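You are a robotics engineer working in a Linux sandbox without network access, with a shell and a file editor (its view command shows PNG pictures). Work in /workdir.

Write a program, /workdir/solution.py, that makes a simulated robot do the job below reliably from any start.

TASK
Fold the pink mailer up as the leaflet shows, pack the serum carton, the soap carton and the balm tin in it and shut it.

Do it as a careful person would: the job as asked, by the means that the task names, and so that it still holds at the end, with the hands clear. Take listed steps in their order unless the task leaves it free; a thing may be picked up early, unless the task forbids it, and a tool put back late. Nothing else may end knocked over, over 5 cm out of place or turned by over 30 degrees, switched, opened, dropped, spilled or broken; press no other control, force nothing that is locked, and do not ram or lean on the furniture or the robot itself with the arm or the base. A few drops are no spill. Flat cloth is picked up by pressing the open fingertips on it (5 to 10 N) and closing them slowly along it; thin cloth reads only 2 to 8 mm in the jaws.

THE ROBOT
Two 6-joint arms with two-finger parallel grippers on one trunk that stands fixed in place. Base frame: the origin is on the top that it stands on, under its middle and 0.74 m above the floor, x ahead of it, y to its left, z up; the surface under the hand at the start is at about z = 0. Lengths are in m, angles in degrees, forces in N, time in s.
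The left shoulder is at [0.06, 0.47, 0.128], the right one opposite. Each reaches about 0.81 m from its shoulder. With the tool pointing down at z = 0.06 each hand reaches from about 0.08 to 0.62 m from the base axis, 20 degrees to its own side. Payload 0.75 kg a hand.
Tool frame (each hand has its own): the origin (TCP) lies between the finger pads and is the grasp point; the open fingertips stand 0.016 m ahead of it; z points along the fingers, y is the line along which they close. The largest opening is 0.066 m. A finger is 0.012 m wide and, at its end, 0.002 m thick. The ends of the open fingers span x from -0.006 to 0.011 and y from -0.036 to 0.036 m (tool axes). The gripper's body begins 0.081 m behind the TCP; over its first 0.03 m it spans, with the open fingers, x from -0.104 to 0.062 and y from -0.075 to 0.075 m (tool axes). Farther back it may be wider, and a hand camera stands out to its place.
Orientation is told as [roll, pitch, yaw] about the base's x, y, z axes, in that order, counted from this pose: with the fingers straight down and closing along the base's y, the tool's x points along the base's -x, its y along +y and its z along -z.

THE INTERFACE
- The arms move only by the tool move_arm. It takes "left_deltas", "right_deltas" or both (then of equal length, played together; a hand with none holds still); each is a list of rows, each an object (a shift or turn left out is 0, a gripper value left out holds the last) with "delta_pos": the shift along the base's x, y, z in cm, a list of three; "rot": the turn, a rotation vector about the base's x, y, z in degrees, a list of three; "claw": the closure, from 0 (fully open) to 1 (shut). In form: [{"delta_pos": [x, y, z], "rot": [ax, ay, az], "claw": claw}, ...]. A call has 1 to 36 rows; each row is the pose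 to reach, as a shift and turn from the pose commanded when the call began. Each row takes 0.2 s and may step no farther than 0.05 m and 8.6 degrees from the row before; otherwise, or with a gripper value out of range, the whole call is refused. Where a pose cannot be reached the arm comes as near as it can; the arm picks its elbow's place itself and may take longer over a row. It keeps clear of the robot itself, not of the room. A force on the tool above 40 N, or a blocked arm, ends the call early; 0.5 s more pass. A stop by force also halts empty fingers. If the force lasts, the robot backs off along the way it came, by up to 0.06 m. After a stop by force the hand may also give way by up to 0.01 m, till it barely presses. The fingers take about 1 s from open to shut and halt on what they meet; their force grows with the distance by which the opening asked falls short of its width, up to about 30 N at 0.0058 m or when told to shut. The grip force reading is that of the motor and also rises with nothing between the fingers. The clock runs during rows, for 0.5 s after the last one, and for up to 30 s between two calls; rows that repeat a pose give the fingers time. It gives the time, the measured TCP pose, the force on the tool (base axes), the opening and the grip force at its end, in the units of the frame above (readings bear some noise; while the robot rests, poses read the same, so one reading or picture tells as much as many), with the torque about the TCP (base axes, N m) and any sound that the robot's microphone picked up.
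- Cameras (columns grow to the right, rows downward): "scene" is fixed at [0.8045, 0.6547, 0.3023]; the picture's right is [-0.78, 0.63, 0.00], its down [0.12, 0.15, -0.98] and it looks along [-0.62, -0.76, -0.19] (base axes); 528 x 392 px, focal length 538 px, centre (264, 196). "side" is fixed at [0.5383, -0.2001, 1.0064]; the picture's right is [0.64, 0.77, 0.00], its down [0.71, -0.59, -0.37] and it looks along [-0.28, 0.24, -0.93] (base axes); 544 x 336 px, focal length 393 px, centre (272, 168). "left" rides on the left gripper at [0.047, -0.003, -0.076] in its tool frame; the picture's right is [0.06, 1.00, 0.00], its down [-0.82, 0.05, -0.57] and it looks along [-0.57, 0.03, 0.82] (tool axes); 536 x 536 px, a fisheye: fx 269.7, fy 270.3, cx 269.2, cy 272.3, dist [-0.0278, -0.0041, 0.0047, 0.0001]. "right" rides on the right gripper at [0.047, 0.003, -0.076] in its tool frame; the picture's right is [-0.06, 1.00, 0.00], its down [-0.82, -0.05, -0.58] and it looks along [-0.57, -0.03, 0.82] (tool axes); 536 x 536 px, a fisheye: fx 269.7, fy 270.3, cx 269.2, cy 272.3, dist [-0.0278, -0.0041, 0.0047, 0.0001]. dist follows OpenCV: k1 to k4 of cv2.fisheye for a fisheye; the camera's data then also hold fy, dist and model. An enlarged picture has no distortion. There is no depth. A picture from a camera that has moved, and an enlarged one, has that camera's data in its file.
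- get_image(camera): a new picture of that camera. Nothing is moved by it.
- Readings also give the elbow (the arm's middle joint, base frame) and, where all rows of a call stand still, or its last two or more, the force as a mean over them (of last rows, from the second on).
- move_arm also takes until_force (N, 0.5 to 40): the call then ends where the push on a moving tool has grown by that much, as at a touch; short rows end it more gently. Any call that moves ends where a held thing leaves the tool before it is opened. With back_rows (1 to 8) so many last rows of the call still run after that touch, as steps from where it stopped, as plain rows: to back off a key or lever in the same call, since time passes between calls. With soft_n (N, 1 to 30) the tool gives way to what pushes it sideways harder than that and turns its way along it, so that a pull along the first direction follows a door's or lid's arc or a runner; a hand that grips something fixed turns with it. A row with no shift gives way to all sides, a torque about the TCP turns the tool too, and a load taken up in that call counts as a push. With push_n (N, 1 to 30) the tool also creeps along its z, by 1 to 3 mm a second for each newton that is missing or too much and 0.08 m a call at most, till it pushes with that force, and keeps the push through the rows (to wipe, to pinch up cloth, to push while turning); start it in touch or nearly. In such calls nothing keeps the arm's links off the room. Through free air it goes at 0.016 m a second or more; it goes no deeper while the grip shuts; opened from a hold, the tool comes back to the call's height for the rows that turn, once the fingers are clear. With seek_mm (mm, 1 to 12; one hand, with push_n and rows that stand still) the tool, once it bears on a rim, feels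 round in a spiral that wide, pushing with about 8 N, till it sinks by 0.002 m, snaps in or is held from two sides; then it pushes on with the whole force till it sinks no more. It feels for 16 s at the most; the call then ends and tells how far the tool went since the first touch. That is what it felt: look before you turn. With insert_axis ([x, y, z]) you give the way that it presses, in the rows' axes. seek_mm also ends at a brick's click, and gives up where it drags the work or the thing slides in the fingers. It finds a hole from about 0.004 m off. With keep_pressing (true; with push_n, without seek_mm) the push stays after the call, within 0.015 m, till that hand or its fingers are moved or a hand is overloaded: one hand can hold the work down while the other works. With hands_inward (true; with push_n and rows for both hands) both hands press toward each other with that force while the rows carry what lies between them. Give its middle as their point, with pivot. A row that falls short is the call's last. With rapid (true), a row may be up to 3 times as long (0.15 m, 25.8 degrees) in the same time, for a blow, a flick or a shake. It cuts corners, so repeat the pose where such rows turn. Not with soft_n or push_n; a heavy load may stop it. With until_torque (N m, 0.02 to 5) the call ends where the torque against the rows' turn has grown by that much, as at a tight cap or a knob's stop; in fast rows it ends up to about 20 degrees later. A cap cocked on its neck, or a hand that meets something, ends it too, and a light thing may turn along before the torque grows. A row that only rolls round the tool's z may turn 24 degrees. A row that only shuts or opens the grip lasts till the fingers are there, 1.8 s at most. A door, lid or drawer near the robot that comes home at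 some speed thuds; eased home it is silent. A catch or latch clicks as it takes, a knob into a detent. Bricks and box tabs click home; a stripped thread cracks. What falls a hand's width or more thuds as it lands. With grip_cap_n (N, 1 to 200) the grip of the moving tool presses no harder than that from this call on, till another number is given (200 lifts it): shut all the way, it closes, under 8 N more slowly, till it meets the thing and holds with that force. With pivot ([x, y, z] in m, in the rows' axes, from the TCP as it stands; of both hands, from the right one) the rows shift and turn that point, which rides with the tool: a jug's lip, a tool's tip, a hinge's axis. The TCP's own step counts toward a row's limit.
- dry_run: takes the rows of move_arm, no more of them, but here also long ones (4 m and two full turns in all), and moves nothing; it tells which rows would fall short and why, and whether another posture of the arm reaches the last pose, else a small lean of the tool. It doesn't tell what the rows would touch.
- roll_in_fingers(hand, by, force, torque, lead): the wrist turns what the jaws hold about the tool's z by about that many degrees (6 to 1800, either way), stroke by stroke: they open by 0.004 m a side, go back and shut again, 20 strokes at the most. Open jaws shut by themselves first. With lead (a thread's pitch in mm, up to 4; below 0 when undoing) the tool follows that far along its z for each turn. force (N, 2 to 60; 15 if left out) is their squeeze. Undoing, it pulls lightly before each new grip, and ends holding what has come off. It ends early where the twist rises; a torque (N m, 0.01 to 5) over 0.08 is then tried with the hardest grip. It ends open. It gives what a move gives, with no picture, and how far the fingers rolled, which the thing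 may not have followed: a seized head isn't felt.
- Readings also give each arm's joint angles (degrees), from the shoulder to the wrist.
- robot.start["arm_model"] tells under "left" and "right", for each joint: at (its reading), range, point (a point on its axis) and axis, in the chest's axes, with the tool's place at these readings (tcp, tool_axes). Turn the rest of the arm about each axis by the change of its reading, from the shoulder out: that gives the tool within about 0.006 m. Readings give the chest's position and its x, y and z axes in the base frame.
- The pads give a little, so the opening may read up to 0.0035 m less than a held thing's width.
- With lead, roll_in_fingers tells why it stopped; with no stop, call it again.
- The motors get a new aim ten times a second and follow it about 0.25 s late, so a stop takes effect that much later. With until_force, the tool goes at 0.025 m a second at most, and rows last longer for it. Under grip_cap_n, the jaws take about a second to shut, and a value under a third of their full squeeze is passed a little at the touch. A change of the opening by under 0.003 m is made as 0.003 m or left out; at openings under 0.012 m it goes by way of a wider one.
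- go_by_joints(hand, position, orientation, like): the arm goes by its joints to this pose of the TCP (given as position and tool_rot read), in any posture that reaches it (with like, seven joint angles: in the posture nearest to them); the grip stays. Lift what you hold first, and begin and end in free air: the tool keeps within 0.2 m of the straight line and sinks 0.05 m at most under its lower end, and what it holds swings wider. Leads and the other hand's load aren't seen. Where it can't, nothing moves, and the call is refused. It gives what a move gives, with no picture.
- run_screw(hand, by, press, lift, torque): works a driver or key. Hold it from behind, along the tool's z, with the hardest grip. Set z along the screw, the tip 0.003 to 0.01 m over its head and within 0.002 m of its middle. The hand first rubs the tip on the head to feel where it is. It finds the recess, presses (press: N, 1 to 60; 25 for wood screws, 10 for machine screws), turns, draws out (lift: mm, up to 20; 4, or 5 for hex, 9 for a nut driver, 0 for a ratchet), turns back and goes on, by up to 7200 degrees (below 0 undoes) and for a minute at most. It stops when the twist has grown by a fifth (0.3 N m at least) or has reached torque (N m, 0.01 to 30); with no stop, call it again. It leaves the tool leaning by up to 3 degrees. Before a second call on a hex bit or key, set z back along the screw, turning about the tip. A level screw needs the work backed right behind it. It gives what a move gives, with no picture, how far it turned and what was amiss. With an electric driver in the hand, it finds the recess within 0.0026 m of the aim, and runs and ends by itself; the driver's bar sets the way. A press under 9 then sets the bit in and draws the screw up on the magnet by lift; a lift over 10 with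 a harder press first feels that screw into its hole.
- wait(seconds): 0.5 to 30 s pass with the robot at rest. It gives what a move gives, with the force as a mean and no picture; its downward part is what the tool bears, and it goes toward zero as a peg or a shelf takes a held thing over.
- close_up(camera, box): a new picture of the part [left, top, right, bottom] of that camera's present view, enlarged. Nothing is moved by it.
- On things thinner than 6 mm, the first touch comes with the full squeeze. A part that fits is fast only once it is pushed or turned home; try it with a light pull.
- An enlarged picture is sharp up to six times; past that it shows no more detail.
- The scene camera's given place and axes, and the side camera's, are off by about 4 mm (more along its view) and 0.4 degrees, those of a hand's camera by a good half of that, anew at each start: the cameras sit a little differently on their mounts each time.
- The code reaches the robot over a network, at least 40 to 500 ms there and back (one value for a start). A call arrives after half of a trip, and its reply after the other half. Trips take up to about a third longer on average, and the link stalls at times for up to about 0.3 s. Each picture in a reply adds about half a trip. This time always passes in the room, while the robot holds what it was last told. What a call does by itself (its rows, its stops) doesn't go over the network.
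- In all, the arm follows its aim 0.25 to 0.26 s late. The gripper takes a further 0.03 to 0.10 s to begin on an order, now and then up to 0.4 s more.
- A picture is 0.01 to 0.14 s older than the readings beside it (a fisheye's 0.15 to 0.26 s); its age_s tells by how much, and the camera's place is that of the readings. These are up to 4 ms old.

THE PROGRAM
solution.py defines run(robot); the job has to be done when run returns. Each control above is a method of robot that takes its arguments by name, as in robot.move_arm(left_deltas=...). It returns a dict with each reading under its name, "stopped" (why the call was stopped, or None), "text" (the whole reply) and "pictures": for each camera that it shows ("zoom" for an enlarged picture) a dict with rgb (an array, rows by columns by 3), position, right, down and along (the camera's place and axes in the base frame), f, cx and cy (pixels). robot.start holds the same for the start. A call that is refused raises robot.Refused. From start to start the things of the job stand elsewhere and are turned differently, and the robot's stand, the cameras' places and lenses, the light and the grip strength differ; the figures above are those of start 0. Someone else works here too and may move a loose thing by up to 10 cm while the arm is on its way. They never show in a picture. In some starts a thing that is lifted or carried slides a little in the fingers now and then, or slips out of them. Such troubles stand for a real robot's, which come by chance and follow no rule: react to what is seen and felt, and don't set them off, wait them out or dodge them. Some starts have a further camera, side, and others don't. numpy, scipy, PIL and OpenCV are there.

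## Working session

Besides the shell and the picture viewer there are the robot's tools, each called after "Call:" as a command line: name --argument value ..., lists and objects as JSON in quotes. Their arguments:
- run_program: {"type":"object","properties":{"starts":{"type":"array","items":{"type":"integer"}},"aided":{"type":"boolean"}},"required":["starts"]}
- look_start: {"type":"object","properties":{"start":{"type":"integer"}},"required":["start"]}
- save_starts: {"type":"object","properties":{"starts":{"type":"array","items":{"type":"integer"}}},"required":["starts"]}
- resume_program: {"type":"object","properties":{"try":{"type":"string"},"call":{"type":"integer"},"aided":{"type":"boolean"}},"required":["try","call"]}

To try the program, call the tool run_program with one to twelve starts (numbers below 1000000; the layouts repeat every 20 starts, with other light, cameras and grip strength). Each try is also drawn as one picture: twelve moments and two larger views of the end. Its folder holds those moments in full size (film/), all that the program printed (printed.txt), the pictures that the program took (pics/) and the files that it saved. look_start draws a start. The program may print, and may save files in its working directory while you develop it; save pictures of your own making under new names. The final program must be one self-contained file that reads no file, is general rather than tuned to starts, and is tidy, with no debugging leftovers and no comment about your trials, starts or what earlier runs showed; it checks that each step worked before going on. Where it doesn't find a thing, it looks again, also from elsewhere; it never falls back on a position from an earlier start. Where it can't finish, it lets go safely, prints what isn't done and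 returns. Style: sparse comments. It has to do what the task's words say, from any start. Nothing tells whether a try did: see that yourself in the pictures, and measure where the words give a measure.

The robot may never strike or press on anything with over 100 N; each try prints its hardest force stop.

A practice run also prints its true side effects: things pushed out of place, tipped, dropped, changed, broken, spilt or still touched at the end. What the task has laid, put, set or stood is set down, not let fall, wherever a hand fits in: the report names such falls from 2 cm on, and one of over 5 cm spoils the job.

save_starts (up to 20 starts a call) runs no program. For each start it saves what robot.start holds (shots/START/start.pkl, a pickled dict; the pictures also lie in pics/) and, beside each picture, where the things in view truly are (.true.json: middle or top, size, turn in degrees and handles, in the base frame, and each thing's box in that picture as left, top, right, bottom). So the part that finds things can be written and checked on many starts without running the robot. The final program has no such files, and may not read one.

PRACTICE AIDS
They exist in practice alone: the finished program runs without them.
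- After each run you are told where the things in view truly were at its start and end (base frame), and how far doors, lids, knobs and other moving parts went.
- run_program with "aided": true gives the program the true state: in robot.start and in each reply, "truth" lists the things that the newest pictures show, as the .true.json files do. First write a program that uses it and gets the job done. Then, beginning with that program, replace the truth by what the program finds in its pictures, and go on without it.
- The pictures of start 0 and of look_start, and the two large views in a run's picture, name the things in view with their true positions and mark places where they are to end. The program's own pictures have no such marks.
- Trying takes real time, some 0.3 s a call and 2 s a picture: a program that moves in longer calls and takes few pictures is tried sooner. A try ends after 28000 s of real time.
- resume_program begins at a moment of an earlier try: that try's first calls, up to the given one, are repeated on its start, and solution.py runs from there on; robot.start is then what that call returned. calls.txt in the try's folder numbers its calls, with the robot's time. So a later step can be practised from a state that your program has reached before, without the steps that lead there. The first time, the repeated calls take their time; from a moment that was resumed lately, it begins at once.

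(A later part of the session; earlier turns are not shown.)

```bash
cd /workdir && cp solution.py /tmp/final_083.py && cat /tmp/ends.py && python3 /tmp/ends.py 083 && ls runs/083_start180 runs/083_start180/film | head -40
```

```text
import glob,sys,cv2,numpy as np
ims=[]
for d in sorted(sum([glob.glob(f'/workdir/runs/{r}_start*') for r in sys.argv[1:]],[])):
    f=sorted(glob.glob(d+'/pics/*_zoom.png'))[-1]; im=cv2.imread(f); h,w=im.shape[:2]
    im=cv2.resize(im[int(h*.2):int(h*.95),int(w*.1):int(w*.9)],(400,280),interpolation=cv2.INTER_AREA)
    cv2.putText(im,d.split('/')[-1],(5,18),0,.55,(0,255,255),1); ims.append(im)
while len(ims)%4: ims.append(0*ims[0])
cv2.imwrite('/tmp/ends.png',np.vstack([np.hstack(ims[i:i+4]) for i in range(0,len(ims),4)]))
runs/083_start180:
calls.txt
film
film.png
pics
printed.txt
solution.py

runs/083_start180/film:
00_0s.png
01_44s.png
02_87s.png
03_126s.png
04_184s.png
05_261s.png
06_366s.png
07_513s.png
08_704s.png
09_827s.png
10_969s.png
11_1081s.png
```

View /tmp/ends.png

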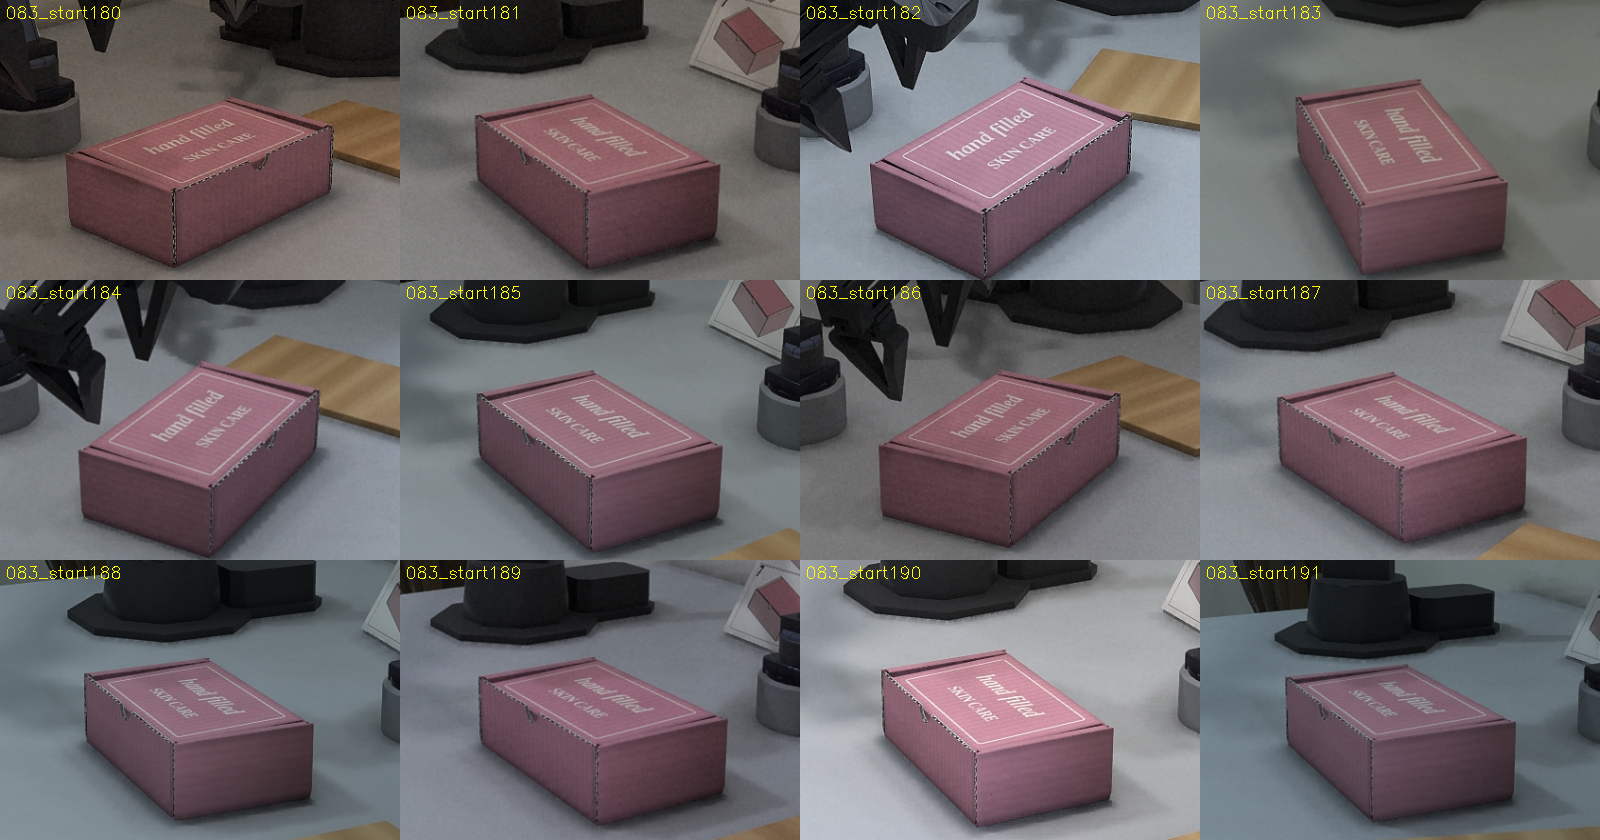

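Call:
run_program --starts '[192,193,194,195,196,197,198,199,200,201,214,218]'

```text
start 192: the program ran to its end; ended at 880 s after 498 calls; force stops 0; side effects: none; picture: runs/084_start192/film.png
truly, at the start (base frame, m): pink mailer middle [0.264, -0.121, 0.002], turned 105.0 degrees; serum carton middle [0.19, 0.22, 0.024], turned 109.0 degrees; pink mailer inside top [0.26, -0.122, 0.003], turned 105.0 degrees; soap carton middle [0.256, 0.242, 0.02], turned 102.0 degrees; balm tin middle [0.329, 0.255, 0.02], turned 106.0 degrees; pink mailer right front ear middle [0.317, 0.019, 0.002], turned to -0.0 degrees (shut 90.0, open 0.0); pink mailer right outer wall middle [0.23, 0.003, 0.002], turned to -0.0 degrees (shut 90.0, open 0.0); pink mailer right wall top middle [0.221, 0.036, 0.002], turned to 0.0 degrees (shut 90.0, open 0.0); pink mailer front wall middle [0.35, -0.098, 0.002], turned to 0.0 degrees (shut 90.0, open 0.0); order board middle [0.259, 0.239, 0.005], turned 106.0 degrees; pink mailer right inner wall middle [0.212, 0.068, 0.002], turned to 0.0 degrees (shut 90.0, open 0.0); pink mailer right back ear middle [0.147, -0.027, 0.002], turned to 0.0 degrees (shut 90.0, open 0.0); pink mailer back wall middle [0.177, -0.145, 0.002], turned to -0.0 degrees (shut 90.0, open 0.0); pink mailer left front ear middle [0.38, -0.215, 0.002], turned to -0.0 degrees (shut 90.0, open 0.0); pink mailer left outer wall middle [0.297, -0.246, 0.002], turned to -0.0 degrees (shut 90.0, open 0.0); pink mailer right lid wing middle [0.063, -0.062, 0.002], turned to 0.0 degrees (shut 90.0, open 0.0)
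truly, at the end (base frame, m): pink mailer middle [0.242, -0.011, 0.002], turned 86.0 degrees; serum carton middle [0.233, -0.067, 0.018], turned -5.0 degrees; pink mailer inside top [0.238, -0.01, 0.003], turned 86.0 degrees; soap carton middle [0.22, -0.015, 0.014], turned -5.0 degrees; balm tin middle [0.268, 0.033, 0.014], turned 31.0 degrees; pink mailer left wall top middle [0.234, -0.106, 0.062], turned to 93.7 degrees (shut 90.0, open 0.0); pink mailer right back ear middle [0.217, 0.087, 0.03], turned to 89.5 degrees (shut 90.0, open 0.0); pink mailer left outer wall middle [0.234, -0.109, 0.032], turned to 89.6 degrees (shut 90.0, open 0.0); pink mailer left front ear middle [0.267, -0.108, 0.031], turned to 89.5 degrees (shut 90.0, open 0.0); pink mailer left lid wing middle [0.235, -0.097, 0.038], turned to 92.0 degrees (shut 90.0, open 0.0); pink mailer left inner wall middle [0.235, -0.102, 0.032], turned to 85.6 degrees (shut 90.0, open 0.0); pink mailer right wall top middle [0.249, 0.084, 0.062], turned to 93.6 degrees (shut 90.0, open 0.0); pink mailer left back ear middle [0.202, -0.103, 0.03], turned to 89.5 degrees (shut 90.0, open 0.0); pink mailer right outer wall middle [0.249, 0.088, 0.032], turned to 89.6 degrees (shut 90.0, open 0.0); pink mailer right inner wall middle [0.248, 0.081, 0.032], turned to 85.7 degrees (shut 90.0, open 0.0); pink mailer right lid wing middle [0.248, 0.075, 0.038], turned to 92.3 degrees (shut 90.0, open 0.0)
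truly, parts that move: pink mailer right front ear turns from 90 (shut) to 0 (open) degrees: -0 at the start, -78.4 to 172 on the way, 89.5 at the end; pink mailer right outer wall turns from 90 (shut) to 0 (open) degrees: -0 at the start, -0.1 to 96.9 on the way, 89.6 at the end; pink mailer right wall top turns from 90 (shut) to 0 (open) degrees: 0 at the start, -0.1 to 95 on the way, 93.6 at the end; pink mailer front wall turns from 90 (shut) to 0 (open) degrees: 0 at the start, 0 to 161.1 on the way, 89.1 at the end; pink mailer right inner wall turns from 90 (shut) to 0 (open) degrees: 0 at the start, 0 to 101.7 on the way, 85.7 at the end; pink mailer right back ear turns from 90 (shut) to 0 (open) degrees: 0 at the start, 0 to 172 on the way, 89.5 at the end; pink mailer back wall turns from 90 (shut) to 0 (open) degrees: -0 at the start, -0 to 92.3 on the way, 91.2 at the end; pink mailer left front ear turns from 90 (shut) to 0 (open) degrees: -0 at the start, -78.4 to 172 on the way, 89.5 at the end
The mailer is folded, packed and shut.

start 193: the program ran to its end; ended at 970 s after 537 calls; force stops 0; side effects: none; picture: runs/084_start193/film.png
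truly, at the start (base frame, m): pink mailer middle [0.249, -0.125, 0.002], turned 84.0 degrees; serum carton middle [0.212, 0.244, 0.024], turned 98.0 degrees; pink mailer inside top [0.246, -0.125, 0.003], turned 84.0 degrees; soap carton middle [0.281, 0.254, 0.02], turned 91.0 degrees; balm tin middle [0.356, 0.252, 0.02], turned 95.0 degrees; pink mailer right front ear middle [0.351, -0.015, 0.002], turned to -0.0 degrees (shut 90.0, open 0.0); order board middle [0.284, 0.25, 0.005], turned 95.0 degrees; pink mailer right outer wall middle [0.264, 0.003, 0.002], turned to -0.0 degrees (shut 90.0, open 0.0); pink mailer front wall middle [0.338, -0.135, 0.002], turned to 0.0 degrees (shut 90.0, open 0.0); pink mailer right wall top middle [0.268, 0.037, 0.002], turned to 0.0 degrees (shut 90.0, open 0.0); pink mailer right inner wall middle [0.271, 0.07, 0.002], turned to 0.0 degrees (shut 90.0, open 0.0); pink mailer right back ear middle [0.175, 0.005, 0.002], turned to 0.0 degrees (shut 90.0, open 0.0); pink mailer back wall middle [0.16, -0.115, 0.002], turned to -0.0 degrees (shut 90.0, open 0.0); pink mailer left front ear middle [0.324, -0.255, 0.002], turned to -0.0 degrees (shut 90.0, open 0.0); pink mailer left outer wall middle [0.235, -0.253, 0.002], turned to -0.0 degrees (shut 90.0, open 0.0); pink mailer right lid wing middle [0.084, 0.004, 0.002], turned to 0.0 degrees (shut 90.0, open 0.0)
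truly, at the end (base frame, m): pink mailer middle [0.24, -0.013, 0.002], turned 89.0 degrees; serum carton middle [0.233, -0.071, 0.018], turned -2.0 degrees; pink mailer inside top [0.236, -0.013, 0.003], turned 89.0 degrees; soap carton middle [0.219, -0.019, 0.014], turned -2.0 degrees; balm tin middle [0.266, 0.029, 0.014], turned 24.0 degrees; pink mailer left wall top middle [0.238, -0.109, 0.062], turned to 93.7 degrees (shut 90.0, open 0.0); pink mailer right back ear middle [0.211, 0.082, 0.03], turned to 89.5 degrees (shut 90.0, open 0.0); pink mailer left outer wall middle [0.238, -0.112, 0.032], turned to 89.6 degrees (shut 90.0, open 0.0); pink mailer left front ear middle [0.271, -0.109, 0.031], turned to 89.5 degrees (shut 90.0, open 0.0); pink mailer left lid wing middle [0.238, -0.099, 0.038], turned to 92.6 degrees (shut 90.0, open 0.0); pink mailer right wall top middle [0.243, 0.082, 0.062], turned to 93.7 degrees (shut 90.0, open 0.0); pink mailer left inner wall middle [0.238, -0.105, 0.032], turned to 85.6 degrees (shut 90.0, open 0.0); pink mailer left back ear middle [0.206, -0.108, 0.03], turned to 89.5 degrees (shut 90.0, open 0.0); pink mailer right outer wall middle [0.243, 0.085, 0.032], turned to 89.6 degrees (shut 90.0, open 0.0); pink mailer right inner wall middle [0.243, 0.078, 0.032], turned to 85.7 degrees (shut 90.0, open 0.0); pink mailer right lid wing middle [0.242, 0.073, 0.038], turned to 92.5 degrees (shut 90.0, open 0.0)
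truly, parts that move: pink mailer right front ear turns from 90 (shut) to 0 (open) degrees: -0 at the start, -78.8 to 172 on the way, 89.5 at the end; pink mailer right outer wall turns from 90 (shut) to 0 (open) degrees: -0 at the start, -0.1 to 94.1 on the way, 89.6 at the end; pink mailer front wall turns from 90 (shut) to 0 (open) degrees: 0 at the start, 0 to 161.2 on the way, 89.1 at the end; pink mailer right wall top turns from 90 (shut) to 0 (open) degrees: 0 at the start, 0 to 95 on the way, 93.7 at the end; pink mailer right inner wall turns from 90 (shut) to 0 (open) degrees: 0 at the start, 0 to 101.9 on the way, 85.7 at the end; pink mailer right back ear turns from 90 (shut) to 0 (open) degrees: 0 at the start, 0 to 172 on the way, 89.5 at the end; pink mailer back wall turns from 90 (shut) to 0 (open) degrees: -0 at the start, -0 to 92.3 on the way, 91.2 at the end; pink mailer left front ear turns from 90 (shut) to 0 (open) degrees: -0 at the start, -78.8 to 172 on the way, 89.5 at the end
The mailer is folded, packed and shut.

start 194: the program ran to its end; ended at 888 s after 521 calls; force stops 0; side effects: none; picture: runs/084_start194/film.png
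truly, at the start (base frame, m): pink mailer middle [0.264, -0.13, 0.002], turned 71.0 degrees; serum carton middle [0.211, 0.217, 0.024], turned 94.0 degrees; pink mailer inside top [0.26, -0.128, 0.003], turned 71.0 degrees; soap carton middle [0.281, 0.223, 0.02], turned 87.0 degrees; balm tin middle [0.355, 0.216, 0.02], turned 91.0 degrees; pink mailer front wall middle [0.348, -0.159, 0.002], turned to 0.0 degrees (shut 90.0, open 0.0); order board middle [0.283, 0.219, 0.005], turned 91.0 degrees; pink mailer right front ear middle [0.387, -0.045, 0.002], turned to -0.0 degrees (shut 90.0, open 0.0); pink mailer right outer wall middle [0.307, -0.008, 0.002], turned to -0.0 degrees (shut 90.0, open 0.0); pink mailer right wall top middle [0.318, 0.024, 0.002], turned to 0.0 degrees (shut 90.0, open 0.0); pink mailer right inner wall middle [0.329, 0.055, 0.002], turned to 0.0 degrees (shut 90.0, open 0.0); pink mailer back wall middle [0.179, -0.1, 0.002], turned to -0.0 degrees (shut 90.0, open 0.0); pink mailer left front ear middle [0.306, -0.273, 0.002], turned to -0.0 degrees (shut 90.0, open 0.0); pink mailer right back ear middle [0.221, 0.014, 0.002], turned to 0.0 degrees (shut 90.0, open 0.0); pink mailer left outer wall middle [0.221, -0.251, 0.002], turned to -0.0 degrees (shut 90.0, open 0.0); pink mailer left wall top middle [0.209, -0.283, 0.002], turned to 0.0 degrees (shut 90.0, open 0.0)
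truly, at the end (base frame, m): pink mailer middle [0.247, -0.017, 0.002], turned 87.0 degrees; serum carton middle [0.24, -0.073, 0.018], turned -5.0 degrees; pink mailer inside top [0.243, -0.017, 0.003], turned 87.0 degrees; soap carton middle [0.225, -0.021, 0.014], turned -4.0 degrees; balm tin middle [0.273, 0.024, 0.014], turned 18.0 degrees; pink mailer left wall top middle [0.241, -0.112, 0.062], turned to 93.5 degrees (shut 90.0, open 0.0); pink mailer right back ear middle [0.22, 0.079, 0.03], turned to 89.5 degrees (shut 90.0, open 0.0); pink mailer left front ear middle [0.274, -0.114, 0.031], turned to 89.5 degrees (shut 90.0, open 0.0); pink mailer left outer wall middle [0.241, -0.116, 0.032], turned to 89.6 degrees (shut 90.0, open 0.0); pink mailer left lid wing middle [0.241, -0.103, 0.038], turned to 92.1 degrees (shut 90.0, open 0.0); pink mailer left inner wall middle [0.241, -0.109, 0.032], turned to 85.8 degrees (shut 90.0, open 0.0); pink mailer right wall top middle [0.252, 0.078, 0.062], turned to 93.7 degrees (shut 90.0, open 0.0); pink mailer left back ear middle [0.209, -0.11, 0.03], turned to 89.5 degrees (shut 90.0, open 0.0); pink mailer right outer wall middle [0.252, 0.081, 0.032], turned to 89.6 degrees (shut 90.0, open 0.0); pink mailer right inner wall middle [0.252, 0.074, 0.032], turned to 85.6 degrees (shut 90.0, open 0.0); pink mailer right lid wing middle [0.251, 0.069, 0.038], turned to 92.3 degrees (shut 90.0, open 0.0)
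truly, parts that move: pink mailer front wall turns from 90 (shut) to 0 (open) degrees: 0 at the start, 0 to 161.1 on the way, 89.2 at the end; pink mailer right front ear turns from 90 (shut) to 0 (open) degrees: -0 at the start, -78.5 to 172 on the way, 89.5 at the end; pink mailer right outer wall turns from 90 (shut) to 0 (open) degrees: -0 at the start, -0.1 to 93.9 on the way, 89.6 at the end; pink mailer right wall top turns from 90 (shut) to 0 (open) degrees: 0 at the start, 0 to 95 on the way, 93.7 at the end; pink mailer right inner wall turns from 90 (shut) to 0 (open) degrees: 0 at the start, 0 to 102.3 on the way, 85.6 at the end; pink mailer back wall turns from 90 (shut) to 0 (open) degrees: -0 at the start, -0 to 92.3 on the way, 91.2 at the end; pink mailer left front ear turns from 90 (shut) to 0 (open) degrees: -0 at the start, -78.5 to 172 on the way, 89.5 at the end; pink mailer right back ear turns from 90 (shut) to 0 (open) degrees: 0 at the start, 0 to 172 on the way, 89.5 at the end
The mailer is folded, packed and shut.

start 195: the program ran to its end; ended at 1062 s after 506 calls; force stops 0; side effects: none; picture: runs/084_start195/film.png
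truly, at the start (base frame, m): pink mailer middle [0.273, -0.128, 0.002], turned 82.0 degrees; serum carton middle [0.196, 0.228, 0.024], turned 103.0 degrees; pink mailer inside top [0.269, -0.128, 0.003], turned 82.0 degrees; soap carton middle [0.264, 0.243, 0.02], turned 96.0 degrees; balm tin middle [0.339, 0.247, 0.02], turned 100.0 degrees; pink mailer right front ear middle [0.378, -0.021, 0.002], turned to -0.0 degrees (shut 90.0, open 0.0); pink mailer right outer wall middle [0.292, -0.001, 0.002], turned to -0.0 degrees (shut 90.0, open 0.0); pink mailer right wall top middle [0.296, 0.033, 0.002], turned to 0.0 degrees (shut 90.0, open 0.0); pink mailer front wall middle [0.361, -0.141, 0.002], turned to 0.0 degrees (shut 90.0, open 0.0); pink mailer right inner wall middle [0.301, 0.066, 0.002], turned to 0.0 degrees (shut 90.0, open 0.0); pink mailer right back ear middle [0.203, 0.004, 0.002], turned to 0.0 degrees (shut 90.0, open 0.0); pink mailer back wall middle [0.184, -0.116, 0.002], turned to -0.0 degrees (shut 90.0, open 0.0); order board middle [0.267, 0.239, 0.005], turned 100.0 degrees; pink mailer left front ear middle [0.343, -0.261, 0.002], turned to -0.0 degrees (shut 90.0, open 0.0); pink mailer left outer wall middle [0.255, -0.256, 0.002], turned to -0.0 degrees (shut 90.0, open 0.0); pink mailer right lid wing middle [0.112, 0.005, 0.002], turned to 0.0 degrees (shut 90.0, open 0.0)
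truly, at the end (base frame, m): pink mailer middle [0.238, -0.015, 0.002], turned 88.0 degrees; serum carton middle [0.227, -0.072, 0.018], turned -5.0 degrees; soap carton middle [0.214, -0.02, 0.014], turned -2.0 degrees; balm tin middle [0.261, 0.027, 0.014], turned 29.0 degrees; pink mailer left wall top middle [0.234, -0.11, 0.062], turned to 93.5 degrees (shut 90.0, open 0.0); pink mailer right wall top middle [0.241, 0.08, 0.062], turned to 93.7 degrees (shut 90.0, open 0.0); pink mailer left outer wall middle [0.234, -0.113, 0.032], turned to 89.6 degrees (shut 90.0, open 0.0); pink mailer left front ear middle [0.267, -0.111, 0.031], turned to 89.5 degrees (shut 90.0, open 0.0); pink mailer left lid wing middle [0.234, -0.101, 0.038], turned to 93.3 degrees (shut 90.0, open 0.0); pink mailer left inner wall middle [0.234, -0.106, 0.032], turned to 85.8 degrees (shut 90.0, open 0.0); pink mailer right outer wall middle [0.241, 0.083, 0.032], turned to 89.6 degrees (shut 90.0, open 0.0); pink mailer left back ear middle [0.202, -0.109, 0.03], turned to 89.5 degrees (shut 90.0, open 0.0); pink mailer right inner wall middle [0.241, 0.076, 0.032], turned to 85.6 degrees (shut 90.0, open 0.0); pink mailer right lid wing middle [0.24, 0.071, 0.038], turned to 93.0 degrees (shut 90.0, open 0.0); pink mailer right front ear middle [0.274, 0.079, 0.031], turned to 89.5 degrees (shut 90.0, open 0.0); order board middle [0.267, 0.239, 0.005], turned 100.0 degrees
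truly, parts that move: pink mailer right front ear turns from 90 (shut) to 0 (open) degrees: -0 at the start, -78.5 to 172 on the way, 89.5 at the end; pink mailer right outer wall turns from 90 (shut) to 0 (open) degrees: -0 at the start, -0.1 to 94.4 on the way, 89.6 at the end; pink mailer right wall top turns from 90 (shut) to 0 (open) degrees: 0 at the start, 0 to 95 on the way, 93.7 at the end; pink mailer front wall turns from 90 (shut) to 0 (open) degrees: 0 at the start, 0 to 161.1 on the way, 89.2 at the end; pink mailer right inner wall turns from 90 (shut) to 0 (open) degrees: 0 at the start, 0 to 102 on the way, 85.6 at the end; pink mailer right back ear turns from 90 (shut) to 0 (open) degrees: 0 at the start, 0 to 172 on the way, 89.5 at the end; pink mailer back wall turns from 90 (shut) to 0 (open) degrees: -0 at the start, -0 to 91.3 on the way, 91.2 at the end; pink mailer left front ear turns from 90 (shut) to 0 (open) degrees: -0 at the start, -78.5 to 172 on the way, 89.5 at the end
The mailer is folded, packed and shut.

start 196: the program ran to its end; ended at 932 s after 515 calls; force stops 0; side effects: none; picture: runs/084_start196/film.png
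truly, at the start (base frame, m): pink mailer middle [0.266, -0.124, 0.002], turned 123.0 degrees; serum carton middle [0.189, 0.2, 0.024], turned 104.0 degrees; pink mailer inside top [0.263, -0.126, 0.003], turned 123.0 degrees; soap carton middle [0.257, 0.217, 0.02], turned 97.0 degrees; balm tin middle [0.331, 0.223, 0.02], turned 101.0 degrees; pink mailer front wall middle [0.341, -0.076, 0.002], turned to 0.0 degrees (shut 90.0, open 0.0); pink mailer left front ear middle [0.406, -0.179, 0.002], turned to -0.0 degrees (shut 90.0, open 0.0); pink mailer left outer wall middle [0.336, -0.233, 0.002], turned to -0.0 degrees (shut 90.0, open 0.0); order board middle [0.26, 0.213, 0.005], turned 101.0 degrees; pink mailer right front ear middle [0.275, 0.026, 0.002], turned to -0.0 degrees (shut 90.0, open 0.0); pink mailer left wall top middle [0.354, -0.261, 0.002], turned to 0.0 degrees (shut 90.0, open 0.0); pink mailer back wall middle [0.191, -0.172, 0.002], turned to -0.0 degrees (shut 90.0, open 0.0); pink mailer right outer wall middle [0.197, -0.015, 0.002], turned to -0.0 degrees (shut 90.0, open 0.0); pink mailer left back ear middle [0.257, -0.274, 0.002], turned to 0.0 degrees (shut 90.0, open 0.0); pink mailer left inner wall middle [0.372, -0.289, 0.002], turned to 0.0 degrees (shut 90.0, open 0.0); pink mailer right wall top middle [0.179, 0.013, 0.002], turned to 0.0 degrees (shut 90.0, open 0.0)
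truly, at the end (base frame, m): pink mailer middle [0.24, -0.011, 0.002], turned 88.0 degrees; serum carton middle [0.229, -0.066, 0.018], turned -3.0 degrees; pink mailer inside top [0.236, -0.011, 0.003], turned 88.0 degrees; soap carton middle [0.218, -0.016, 0.014], turned -2.0 degrees; balm tin middle [0.263, 0.03, 0.014], turned 29.0 degrees; pink mailer left wall top middle [0.237, -0.106, 0.062], turned to 93.6 degrees (shut 90.0, open 0.0); pink mailer right back ear middle [0.211, 0.085, 0.03], turned to 89.5 degrees (shut 90.0, open 0.0); pink mailer left outer wall middle [0.237, -0.109, 0.032], turned to 89.6 degrees (shut 90.0, open 0.0); pink mailer left front ear middle [0.27, -0.107, 0.031], turned to 89.5 degrees (shut 90.0, open 0.0); pink mailer left lid wing middle [0.237, -0.097, 0.038], turned to 92.4 degrees (shut 90.0, open 0.0); pink mailer right wall top middle [0.244, 0.084, 0.062], turned to 93.7 degrees (shut 90.0, open 0.0); pink mailer left inner wall middle [0.237, -0.102, 0.032], turned to 85.7 degrees (shut 90.0, open 0.0); pink mailer left back ear middle [0.205, -0.105, 0.03], turned to 89.5 degrees (shut 90.0, open 0.0); pink mailer right outer wall middle [0.244, 0.088, 0.032], turned to 89.6 degrees (shut 90.0, open 0.0); pink mailer right inner wall middle [0.243, 0.081, 0.032], turned to 85.6 degrees (shut 90.0, open 0.0); pink mailer right lid wing middle [0.243, 0.075, 0.038], turned to 92.0 degrees (shut 90.0, open 0.0)
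truly, parts that move: pink mailer front wall turns from 90 (shut) to 0 (open) degrees: 0 at the start, 0 to 161.1 on the way, 89.1 at the end; pink mailer left front ear turns from 90 (shut) to 0 (open) degrees: -0 at the start, -78.6 to 172 on the way, 89.5 at the end; pink mailer left outer wall turns from 90 (shut) to 0 (open) degrees: -0 at the start, -0.1 to 91.2 on the way, 89.6 at the end; pink mailer right front ear turns from 90 (shut) to 0 (open) degrees: -0 at the start, -78.6 to 172 on the way, 89.5 at the end; pink mailer left wall top turns from 90 (shut) to 0 (open) degrees: 0 at the start, -0.5 to 98 on the way, 93.6 at the end; pink mailer back wall turns from 90 (shut) to 0 (open) degrees: -0 at the start, -0 to 92.3 on the way, 91.2 at the end; pink mailer right outer wall turns from 90 (shut) to 0 (open) degrees: -0 at the start, -0.1 to 93.7 on the way, 89.6 at the end; pink mailer left back ear turns from 90 (shut) to 0 (open) degrees: 0 at the start, 0 to 172 on the way, 89.5 at the end
The mailer is folded, packed and shut.

start 197: the program ran to its end; ended at 879 s after 517 calls; force stops 0; side effects: none; picture: runs/084_start197/film.png
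truly, at the start (base frame, m): pink mailer middle [0.279, -0.105, 0.002], turned 71.0 degrees; serum carton middle [0.207, 0.229, 0.024], turned 97.0 degrees; pink mailer inside top [0.276, -0.103, 0.003], turned 71.0 degrees; soap carton middle [0.277, 0.238, 0.02], turned 90.0 degrees; balm tin middle [0.351, 0.235, 0.02], turned 94.0 degrees; pink mailer front wall middle [0.364, -0.134, 0.002], turned to 0.0 degrees (shut 90.0, open 0.0); pink mailer right front ear middle [0.403, -0.019, 0.002], turned to -0.0 degrees (shut 90.0, open 0.0); pink mailer right outer wall middle [0.322, 0.017, 0.002], turned to -0.0 degrees (shut 90.0, open 0.0); pink mailer right wall top middle [0.333, 0.049, 0.002], turned to 0.0 degrees (shut 90.0, open 0.0); pink mailer back wall middle [0.195, -0.075, 0.002], turned to -0.0 degrees (shut 90.0, open 0.0); pink mailer right back ear middle [0.236, 0.039, 0.002], turned to 0.0 degrees (shut 90.0, open 0.0); pink mailer right inner wall middle [0.344, 0.08, 0.002], turned to 0.0 degrees (shut 90.0, open 0.0); order board middle [0.279, 0.234, 0.005], turned 94.0 degrees; pink mailer left front ear middle [0.323, -0.248, 0.002], turned to -0.0 degrees (shut 90.0, open 0.0); pink mailer left outer wall middle [0.237, -0.226, 0.002], turned to -0.0 degrees (shut 90.0, open 0.0); pink mailer left back ear middle [0.156, -0.19, 0.002], turned to 0.0 degrees (shut 90.0, open 0.0)
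truly, at the end (base frame, m): pink mailer middle [0.241, -0.016, 0.002], turned 88.0 degrees; serum carton middle [0.232, -0.075, 0.018], turned -3.0 degrees; pink mailer inside top [0.237, -0.016, 0.003], turned 88.0 degrees; soap carton middle [0.218, -0.022, 0.014], turned -2.0 degrees; balm tin middle [0.265, 0.027, 0.014], turned 24.0 degrees; pink mailer left wall top middle [0.238, -0.111, 0.062], turned to 93.6 degrees (shut 90.0, open 0.0); pink mailer right back ear middle [0.212, 0.08, 0.03], turned to 89.5 degrees (shut 90.0, open 0.0); pink mailer right wall top middle [0.244, 0.079, 0.062], turned to 93.7 degrees (shut 90.0, open 0.0); pink mailer left outer wall middle [0.238, -0.114, 0.032], turned to 89.6 degrees (shut 90.0, open 0.0); pink mailer left lid wing middle [0.238, -0.102, 0.038], turned to 91.7 degrees (shut 90.0, open 0.0); pink mailer left front ear middle [0.271, -0.112, 0.031], turned to 89.5 degrees (shut 90.0, open 0.0); pink mailer left inner wall middle [0.238, -0.107, 0.032], turned to 85.7 degrees (shut 90.0, open 0.0); pink mailer right outer wall middle [0.244, 0.083, 0.032], turned to 89.6 degrees (shut 90.0, open 0.0); pink mailer left back ear middle [0.206, -0.11, 0.03], turned to 89.5 degrees (shut 90.0, open 0.0); pink mailer right inner wall middle [0.244, 0.076, 0.032], turned to 85.6 degrees (shut 90.0, open 0.0); pink mailer right lid wing middle [0.244, 0.07, 0.038], turned to 92.2 degrees (shut 90.0, open 0.0)
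truly, parts that move: pink mailer front wall turns from 90 (shut) to 0 (open) degrees: 0 at the start, 0 to 161.2 on the way, 89.2 at the end; pink mailer right front ear turns from 90 (shut) to 0 (open) degrees: -0 at the start, -78.7 to 172 on the way, 89.5 at the end; pink mailer right outer wall turns from 90 (shut) to 0 (open) degrees: -0 at the start, -0.1 to 94.1 on the way, 89.6 at the end; pink mailer right wall top turns from 90 (shut) to 0 (open) degrees: 0 at the start, -0.1 to 97.9 on the way, 93.7 at the end; pink mailer back wall turns from 90 (shut) to 0 (open) degrees: -0 at the start, -0 to 92.3 on the way, 91.2 at the end; pink mailer right back ear turns from 90 (shut) to 0 (open) degrees: 0 at the start, 0 to 172 on the way, 89.5 at the end; pink mailer right inner wall turns from 90 (shut) to 0 (open) degrees: 0 at the start, 0 to 109.7 on the way, 85.6 at the end; pink mailer left front ear turns from 90 (shut) to 0 (open) degrees: -0 at the start, -78.7 to 172 on the way, 89.5 at the end
The mailer is folded, packed and shut.

start 198: the program ran to its end; ended at 1120 s after 537 calls; force stops 1, the hardest at 40 N; side effects: none; picture: runs/084_start198/film.png
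truly, at the start (base frame, m): pink mailer middle [0.272, -0.11, 0.002], turned 119.0 degrees; serum carton middle [0.202, 0.211, 0.024], turned 95.0 degrees; pink mailer inside top [0.268, -0.112, 0.003], turned 119.0 degrees; soap carton middle [0.271, 0.217, 0.02], turned 88.0 degrees; balm tin middle [0.346, 0.211, 0.02], turned 92.0 degrees; order board middle [0.274, 0.213, 0.005], turned 92.0 degrees; pink mailer front wall middle [0.35, -0.067, 0.002], turned to 0.0 degrees (shut 90.0, open 0.0); pink mailer back wall middle [0.193, -0.153, 0.002], turned to -0.0 degrees (shut 90.0, open 0.0); pink mailer right outer wall middle [0.21, 0.003, 0.002], turned to -0.0 degrees (shut 90.0, open 0.0); pink mailer right front ear middle [0.291, 0.039, 0.002], turned to -0.0 degrees (shut 90.0, open 0.0); pink mailer right wall top middle [0.193, 0.033, 0.002], turned to 0.0 degrees (shut 90.0, open 0.0); pink mailer right back ear middle [0.136, -0.046, 0.002], turned to 0.0 degrees (shut 90.0, open 0.0); pink mailer left outer wall middle [0.334, -0.223, 0.002], turned to -0.0 degrees (shut 90.0, open 0.0); pink mailer left front ear middle [0.408, -0.174, 0.002], turned to -0.0 degrees (shut 90.0, open 0.0); pink mailer right inner wall middle [0.177, 0.062, 0.002], turned to 0.0 degrees (shut 90.0, open 0.0); pink mailer left back ear middle [0.253, -0.259, 0.002], turned to 0.0 degrees (shut 90.0, open 0.0)
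truly, at the end (base frame, m): pink mailer middle [0.241, -0.017, 0.002], turned 87.0 degrees; serum carton middle [0.229, -0.072, 0.018], turned -3.0 degrees; pink mailer inside top [0.237, -0.017, 0.003], turned 87.0 degrees; soap carton middle [0.218, -0.018, 0.014], turned -3.0 degrees; balm tin middle [0.265, 0.023, 0.014], turned 19.0 degrees; pink mailer left wall top middle [0.236, -0.112, 0.062], turned to 93.5 degrees (shut 90.0, open 0.0); pink mailer right back ear middle [0.213, 0.079, 0.03], turned to 89.5 degrees (shut 90.0, open 0.0); pink mailer left outer wall middle [0.236, -0.116, 0.032], turned to 89.6 degrees (shut 90.0, open 0.0); pink mailer right wall top middle [0.245, 0.078, 0.062], turned to 93.6 degrees (shut 90.0, open 0.0); pink mailer left front ear middle [0.269, -0.114, 0.031], turned to 89.5 degrees (shut 90.0, open 0.0); pink mailer left lid wing middle [0.236, -0.103, 0.038], turned to 93.3 degrees (shut 90.0, open 0.0); pink mailer left inner wall middle [0.236, -0.109, 0.032], turned to 85.8 degrees (shut 90.0, open 0.0); pink mailer right outer wall middle [0.245, 0.081, 0.032], turned to 89.6 degrees (shut 90.0, open 0.0); pink mailer left back ear middle [0.204, -0.111, 0.03], turned to 89.5 degrees (shut 90.0, open 0.0); pink mailer right inner wall middle [0.245, 0.074, 0.032], turned to 85.8 degrees (shut 90.0, open 0.0); pink mailer right lid wing middle [0.244, 0.068, 0.038], turned to 93.3 degrees (shut 90.0, open 0.0)
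truly, parts that move: pink mailer front wall turns from 90 (shut) to 0 (open) degrees: 0 at the start, -0.3 to 161.1 on the way, 89.2 at the end; pink mailer back wall turns from 90 (shut) to 0 (open) degrees: -0 at the start, -0 to 92.3 on the way, 91.2 at the end; pink mailer right outer wall turns from 90 (shut) to 0 (open) degrees: -0 at the start, -0.1 to 94.3 on the way, 89.6 at the end; pink mailer right front ear turns from 90 (shut) to 0 (open) degrees: -0 at the start, -78.5 to 172 on the way, 89.5 at the end; pink mailer right wall top turns from 90 (shut) to 0 (open) degrees: 0 at the start, -0.1 to 95.6 on the way, 93.6 at the end; pink mailer right back ear turns from 90 (shut) to 0 (open) degrees: 0 at the start, 0 to 172 on the way, 89.5 at the end; pink mailer left outer wall turns from 90 (shut) to 0 (open) degrees: -0 at the start, -0.1 to 91.1 on the way, 89.6 at the end; pink mailer left front ear turns from 90 (shut) to 0 (open) degrees: -0 at the start, -78.5 to 172 on the way, 89.5 at the end
Starting a step anew, as stopped in row 9 (left hand): the force on the tool passed its limit at 40 N (the readings are from after the stop); the commanded pose is now the measured one
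The mailer is folded, packed and shut.

start 199: the program ran to its end; ended at 1082 s after 565 calls; force stops 0; side effects: none; picture: runs/084_start199/film.png
truly, at the start (base frame, m): pink mailer middle [0.279, -0.087, 0.002], turned 123.0 degrees; serum carton middle [0.194, 0.22, 0.024], turned 90.0 degrees; pink mailer inside top [0.276, -0.089, 0.003], turned 123.0 degrees; soap carton middle [0.264, 0.22, 0.02], turned 83.0 degrees; balm tin middle [0.338, 0.209, 0.02], turned 87.0 degrees; pink mailer front wall middle [0.353, -0.038, 0.002], turned to 0.0 degrees (shut 90.0, open 0.0); pink mailer left front ear middle [0.419, -0.14, 0.002], turned to -0.0 degrees (shut 90.0, open 0.0); pink mailer left outer wall middle [0.35, -0.195, 0.002], turned to -0.0 degrees (shut 90.0, open 0.0); pink mailer left wall top middle [0.368, -0.223, 0.002], turned to 0.0 degrees (shut 90.0, open 0.0); pink mailer back wall middle [0.204, -0.137, 0.002], turned to -0.0 degrees (shut 90.0, open 0.0); pink mailer right front ear middle [0.286, 0.062, 0.002], turned to -0.0 degrees (shut 90.0, open 0.0); pink mailer left back ear middle [0.272, -0.237, 0.002], turned to 0.0 degrees (shut 90.0, open 0.0); pink mailer left inner wall middle [0.387, -0.251, 0.002], turned to 0.0 degrees (shut 90.0, open 0.0); pink mailer right outer wall middle [0.208, 0.021, 0.002], turned to -0.0 degrees (shut 90.0, open 0.0); pink mailer right wall top middle [0.189, 0.049, 0.002], turned to 0.0 degrees (shut 90.0, open 0.0); pink mailer right back ear middle [0.139, -0.035, 0.002], turned to 0.0 degrees (shut 90.0, open 0.0)
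truly, at the end (base frame, m): pink mailer middle [0.253, -0.022, 0.002], turned 86.0 degrees; serum carton middle [0.243, -0.078, 0.018], turned -5.0 degrees; pink mailer inside top [0.249, -0.022, 0.003], turned 86.0 degrees; soap carton middle [0.231, -0.023, 0.014], turned -3.0 degrees; balm tin middle [0.279, 0.021, 0.014], turned 14.0 degrees; pink mailer left wall top middle [0.247, -0.117, 0.062], turned to 93.6 degrees (shut 90.0, open 0.0); pink mailer right back ear middle [0.227, 0.075, 0.03], turned to 89.5 degrees (shut 90.0, open 0.0); pink mailer left outer wall middle [0.247, -0.121, 0.032], turned to 89.6 degrees (shut 90.0, open 0.0); pink mailer right wall top middle [0.259, 0.073, 0.062], turned to 93.6 degrees (shut 90.0, open 0.0); pink mailer left front ear middle [0.28, -0.119, 0.031], turned to 89.5 degrees (shut 90.0, open 0.0); pink mailer left lid wing middle [0.247, -0.108, 0.038], turned to 92.8 degrees (shut 90.0, open 0.0); pink mailer left inner wall middle [0.247, -0.114, 0.032], turned to 85.7 degrees (shut 90.0, open 0.0); pink mailer right outer wall middle [0.259, 0.076, 0.032], turned to 89.6 degrees (shut 90.0, open 0.0); pink mailer left back ear middle [0.215, -0.115, 0.03], turned to 89.5 degrees (shut 90.0, open 0.0); order board middle [0.266, 0.216, 0.005], turned 87.0 degrees; pink mailer right inner wall middle [0.258, 0.069, 0.032], turned to 85.7 degrees (shut 90.0, open 0.0)
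truly, parts that move: pink mailer front wall turns from 90 (shut) to 0 (open) degrees: 0 at the start, 0 to 161.3 on the way, 89.2 at the end; pink mailer left front ear turns from 90 (shut) to 0 (open) degrees: -0 at the start, -78.9 to 172 on the way, 89.5 at the end; pink mailer left outer wall turns from 90 (shut) to 0 (open) degrees: -0 at the start, -0.1 to 91.1 on the way, 89.6 at the end; pink mailer left wall top turns from 90 (shut) to 0 (open) degrees: 0 at the start, -0.4 to 97.9 on the way, 93.6 at the end; pink mailer back wall turns from 90 (shut) to 0 (open) degrees: -0 at the start, -0 to 92.3 on the way, 91.2 at the end; pink mailer right front ear turns from 90 (shut) to 0 (open) degrees: -0 at the start, -78.9 to 172 on the way, 89.5 at the end; pink mailer left back ear turns from 90 (shut) to 0 (open) degrees: 0 at the start, 0 to 172 on the way, 89.5 at the end; pink mailer left inner wall turns from 90 (shut) to 0 (open) degrees: 0 at the start, -0.1 to 110 on the way, 85.7 at the end
The mailer is folded, packed and shut.

start 200: the program ran to its end; ended at 949 s after 500 calls; force stops 0; side effects: none; picture: runs/084_start200/film.png
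truly, at the start (base frame, m): pink mailer middle [0.252, -0.11, 0.002], turned 102.0 degrees; serum carton middle [0.211, 0.226, 0.024], turned 91.0 degrees; pink mailer inside top [0.249, -0.111, 0.003], turned 102.0 degrees; soap carton middle [0.281, 0.227, 0.02], turned 84.0 degrees; balm tin middle [0.354, 0.216, 0.02], turned 88.0 degrees; order board middle [0.283, 0.223, 0.005], turned 88.0 degrees; pink mailer front wall middle [0.34, -0.091, 0.002], turned to 0.0 degrees (shut 90.0, open 0.0); pink mailer right outer wall middle [0.225, 0.016, 0.002], turned to -0.0 degrees (shut 90.0, open 0.0); pink mailer right front ear middle [0.312, 0.027, 0.002], turned to -0.0 degrees (shut 90.0, open 0.0); pink mailer back wall middle [0.165, -0.129, 0.002], turned to -0.0 degrees (shut 90.0, open 0.0); pink mailer right wall top middle [0.217, 0.049, 0.002], turned to 0.0 degrees (shut 90.0, open 0.0); pink mailer right back ear middle [0.14, -0.011, 0.002], turned to 0.0 degrees (shut 90.0, open 0.0); pink mailer left front ear middle [0.365, -0.209, 0.002], turned to -0.0 degrees (shut 90.0, open 0.0); pink mailer left outer wall middle [0.28, -0.236, 0.002], turned to -0.0 degrees (shut 90.0, open 0.0); pink mailer right inner wall middle [0.21, 0.082, 0.002], turned to 0.0 degrees (shut 90.0, open 0.0); pink mailer left back ear middle [0.192, -0.247, 0.002], turned to 0.0 degrees (shut 90.0, open 0.0)
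truly, at the end (base frame, m): pink mailer middle [0.243, -0.011, 0.002], turned 88.0 degrees; serum carton middle [0.237, -0.066, 0.018], turned -4.0 degrees; pink mailer inside top [0.239, -0.011, 0.003], turned 88.0 degrees; soap carton middle [0.22, -0.014, 0.014], turned -2.0 degrees; balm tin middle [0.266, 0.03, 0.014], turned 15.0 degrees; pink mailer left wall top middle [0.24, -0.106, 0.062], turned to 93.6 degrees (shut 90.0, open 0.0); pink mailer left outer wall middle [0.24, -0.11, 0.032], turned to 89.6 degrees (shut 90.0, open 0.0); pink mailer left front ear middle [0.273, -0.107, 0.031], turned to 89.5 degrees (shut 90.0, open 0.0); pink mailer left lid wing middle [0.24, -0.097, 0.038], turned to 92.9 degrees (shut 90.0, open 0.0); pink mailer right wall top middle [0.246, 0.084, 0.062], turned to 93.6 degrees (shut 90.0, open 0.0); pink mailer left inner wall middle [0.24, -0.103, 0.032], turned to 85.7 degrees (shut 90.0, open 0.0); pink mailer left back ear middle [0.208, -0.105, 0.03], turned to 89.5 degrees (shut 90.0, open 0.0); pink mailer right outer wall middle [0.247, 0.087, 0.032], turned to 89.6 degrees (shut 90.0, open 0.0); pink mailer right inner wall middle [0.246, 0.08, 0.032], turned to 85.7 degrees (shut 90.0, open 0.0); pink mailer right lid wing middle [0.246, 0.075, 0.038], turned to 92.8 degrees (shut 90.0, open 0.0); pink mailer right front ear middle [0.28, 0.083, 0.031], turned to 89.5 degrees (shut 90.0, open 0.0)
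truly, parts that move: pink mailer front wall turns from 90 (shut) to 0 (open) degrees: 0 at the start, 0 to 161.1 on the way, 89.2 at the end; pink mailer right outer wall turns from 90 (shut) to 0 (open) degrees: -0 at the start, -0.1 to 94.3 on the way, 89.6 at the end; pink mailer right front ear turns from 90 (shut) to 0 (open) degrees: -0 at the start, -78.4 to 172 on the way, 89.5 at the end; pink mailer back wall turns from 90 (shut) to 0 (open) degrees: -0 at the start, -0 to 92.3 on the way, 91.1 at the end; pink mailer right wall top turns from 90 (shut) to 0 (open) degrees: 0 at the start, 0 to 95 on the way, 93.6 at the end; pink mailer right back ear turns from 90 (shut) to 0 (open) degrees: 0 at the start, -0.1 to 172 on the way, 89.5 at the end; pink mailer left front ear turns from 90 (shut) to 0 (open) degrees: -0 at the start, -78.4 to 172 on the way, 89.5 at the end; pink mailer left outer wall turns from 90 (shut) to 0 (open) degrees: -0 at the start, -0.1 to 91.1 on the way, 89.6 at the end
The mailer is folded, packed and shut.

start 201: the program ran to its end; ended at 1090 s after 541 calls; force stops 0; side effects: none; picture: runs/084_start201/film.png
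truly, at the start (base frame, m): pink mailer middle [0.293, -0.135, 0.002], turned 83.0 degrees; serum carton middle [0.199, 0.258, 0.024], turned 79.0 degrees; pink mailer inside top [0.289, -0.134, 0.003], turned 83.0 degrees; soap carton middle [0.268, 0.245, 0.02], turned 72.0 degrees; balm tin middle [0.338, 0.22, 0.02], turned 76.0 degrees; pink mailer right front ear middle [0.396, -0.026, 0.002], turned to -0.0 degrees (shut 90.0, open 0.0); pink mailer right outer wall middle [0.31, -0.007, 0.002], turned to -0.0 degrees (shut 90.0, open 0.0); pink mailer right wall top middle [0.314, 0.027, 0.002], turned to 0.0 degrees (shut 90.0, open 0.0); pink mailer front wall middle [0.382, -0.146, 0.002], turned to 0.0 degrees (shut 90.0, open 0.0); pink mailer right inner wall middle [0.318, 0.06, 0.002], turned to 0.0 degrees (shut 90.0, open 0.0); pink mailer right back ear middle [0.221, -0.003, 0.002], turned to 0.0 degrees (shut 90.0, open 0.0); pink mailer back wall middle [0.204, -0.123, 0.002], turned to -0.0 degrees (shut 90.0, open 0.0); order board middle [0.269, 0.241, 0.005], turned 76.0 degrees; pink mailer left front ear middle [0.365, -0.266, 0.002], turned to -0.0 degrees (shut 90.0, open 0.0); pink mailer right lid wing middle [0.13, -0.003, 0.002], turned to 0.0 degrees (shut 90.0, open 0.0); pink mailer left outer wall middle [0.277, -0.263, 0.002], turned to -0.0 degrees (shut 90.0, open 0.0)
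truly, at the end (base frame, m): pink mailer middle [0.246, -0.011, 0.002], turned 89.0 degrees; serum carton middle [0.237, -0.067, 0.018], turned -1.0 degrees; pink mailer inside top [0.242, -0.011, 0.003], turned 89.0 degrees; soap carton middle [0.223, -0.014, 0.014], turned -1.0 degrees; balm tin middle [0.266, 0.032, 0.014], turned 12.0 degrees; pink mailer left wall top middle [0.244, -0.106, 0.062], turned to 93.4 degrees (shut 90.0, open 0.0); pink mailer right back ear middle [0.215, 0.085, 0.03], turned to 89.5 degrees (shut 90.0, open 0.0); pink mailer left outer wall middle [0.244, -0.109, 0.032], turned to 89.6 degrees (shut 90.0, open 0.0); pink mailer left front ear middle [0.277, -0.107, 0.031], turned to 89.5 degrees (shut 90.0, open 0.0); pink mailer left lid wing middle [0.244, -0.097, 0.038], turned to 93.1 degrees (shut 90.0, open 0.0); pink mailer right wall top middle [0.247, 0.084, 0.062], turned to 93.5 degrees (shut 90.0, open 0.0); pink mailer left inner wall middle [0.244, -0.102, 0.032], turned to 85.9 degrees (shut 90.0, open 0.0); pink mailer left back ear middle [0.212, -0.105, 0.03], turned to 89.5 degrees (shut 90.0, open 0.0); pink mailer right outer wall middle [0.247, 0.088, 0.032], turned to 89.6 degrees (shut 90.0, open 0.0); pink mailer right inner wall middle [0.247, 0.081, 0.032], turned to 85.9 degrees (shut 90.0, open 0.0); pink mailer right lid wing middle [0.247, 0.075, 0.038], turned to 92.8 degrees (shut 90.0, open 0.0)
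truly, parts that move: pink mailer right front ear turns from 90 (shut) to 0 (open) degrees: -0 at the start, -78.7 to 172 on the way, 89.5 at the end; pink mailer right outer wall turns from 90 (shut) to 0 (open) degrees: -0 at the start, -0.1 to 94.4 on the way, 89.6 at the end; pink mailer right wall top turns from 90 (shut) to 0 (open) degrees: 0 at the start, 0 to 95 on the way, 93.5 at the end; pink mailer front wall turns from 90 (shut) to 0 (open) degrees: 0 at the start, 0 to 161.2 on the way, 89.2 at the end; pink mailer right inner wall turns from 90 (shut) to 0 (open) degrees: 0 at the start, 0 to 109.8 on the way, 85.9 at the end; pink mailer right back ear turns from 90 (shut) to 0 (open) degrees: 0 at the start, 0 to 172 on the way, 89.5 at the end; pink mailer back wall turns from 90 (shut) to 0 (open) degrees: -0 at the start, -0 to 92.3 on the way, 91.2 at the end; pink mailer left front ear turns from 90 (shut) to 0 (open) degrees: -0 at the start, -78.7 to 172 on the way, 89.5 at the end
Starting a step anew, as stopped in row 6 (left hand): the held thing left the tool; the commanded pose is now the measured one
The mailer is folded, packed and shut.

start 214: the program ran to its end; ended at 929 s after 500 calls; force stops 0; side effects: none; picture: runs/084_start214/film.png
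truly, at the start (base frame, m): pink mailer middle [0.264, -0.13, 0.002], turned 71.0 degrees; serum carton middle [0.211, 0.217, 0.024], turned 94.0 degrees; pink mailer inside top [0.26, -0.128, 0.003], turned 71.0 degrees; soap carton middle [0.281, 0.223, 0.02], turned 87.0 degrees; balm tin middle [0.355, 0.216, 0.02], turned 91.0 degrees; pink mailer right front ear middle [0.387, -0.045, 0.002], turned to -0.0 degrees (shut 90.0, open 0.0); pink mailer right outer wall middle [0.307, -0.008, 0.002], turned to -0.0 degrees (shut 90.0, open 0.0); pink mailer front wall middle [0.348, -0.159, 0.002], turned to 0.0 degrees (shut 90.0, open 0.0); pink mailer right wall top middle [0.318, 0.024, 0.002], turned to 0.0 degrees (shut 90.0, open 0.0); pink mailer right inner wall middle [0.329, 0.055, 0.002], turned to 0.0 degrees (shut 90.0, open 0.0); pink mailer right back ear middle [0.221, 0.014, 0.002], turned to 0.0 degrees (shut 90.0, open 0.0); order board middle [0.283, 0.219, 0.005], turned 91.0 degrees; pink mailer back wall middle [0.179, -0.1, 0.002], turned to -0.0 degrees (shut 90.0, open 0.0); pink mailer left front ear middle [0.307, -0.273, 0.002], turned to -0.0 degrees (shut 90.0, open 0.0); pink mailer left outer wall middle [0.221, -0.251, 0.002], turned to -0.0 degrees (shut 90.0, open 0.0); pink mailer right lid wing middle [0.132, 0.033, 0.002], turned to 0.0 degrees (shut 90.0, open 0.0)
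truly, at the end (base frame, m): pink mailer middle [0.242, -0.015, 0.002], turned 89.0 degrees; serum carton middle [0.239, -0.07, 0.018], turned -2.0 degrees; pink mailer inside top [0.238, -0.015, 0.003], turned 89.0 degrees; soap carton middle [0.22, -0.018, 0.014], turned -2.0 degrees; balm tin middle [0.268, 0.03, 0.014], turned 20.0 degrees; pink mailer left wall top middle [0.239, -0.11, 0.062], turned to 93.5 degrees (shut 90.0, open 0.0); pink mailer right back ear middle [0.212, 0.081, 0.03], turned to 89.5 degrees (shut 90.0, open 0.0); pink mailer right wall top middle [0.244, 0.08, 0.062], turned to 93.6 degrees (shut 90.0, open 0.0); pink mailer left outer wall middle [0.239, -0.113, 0.032], turned to 89.6 degrees (shut 90.0, open 0.0); pink mailer left front ear middle [0.272, -0.111, 0.031], turned to 89.5 degrees (shut 90.0, open 0.0); pink mailer left lid wing middle [0.239, -0.101, 0.038], turned to 92.1 degrees (shut 90.0, open 0.0); pink mailer left inner wall middle [0.239, -0.106, 0.032], turned to 85.8 degrees (shut 90.0, open 0.0); pink mailer right outer wall middle [0.244, 0.084, 0.032], turned to 89.6 degrees (shut 90.0, open 0.0); pink mailer left back ear middle [0.207, -0.109, 0.03], turned to 89.5 degrees (shut 90.0, open 0.0); pink mailer right inner wall middle [0.244, 0.076, 0.032], turned to 85.7 degrees (shut 90.0, open 0.0); pink mailer right lid wing middle [0.244, 0.071, 0.038], turned to 92.4 degrees (shut 90.0, open 0.0)
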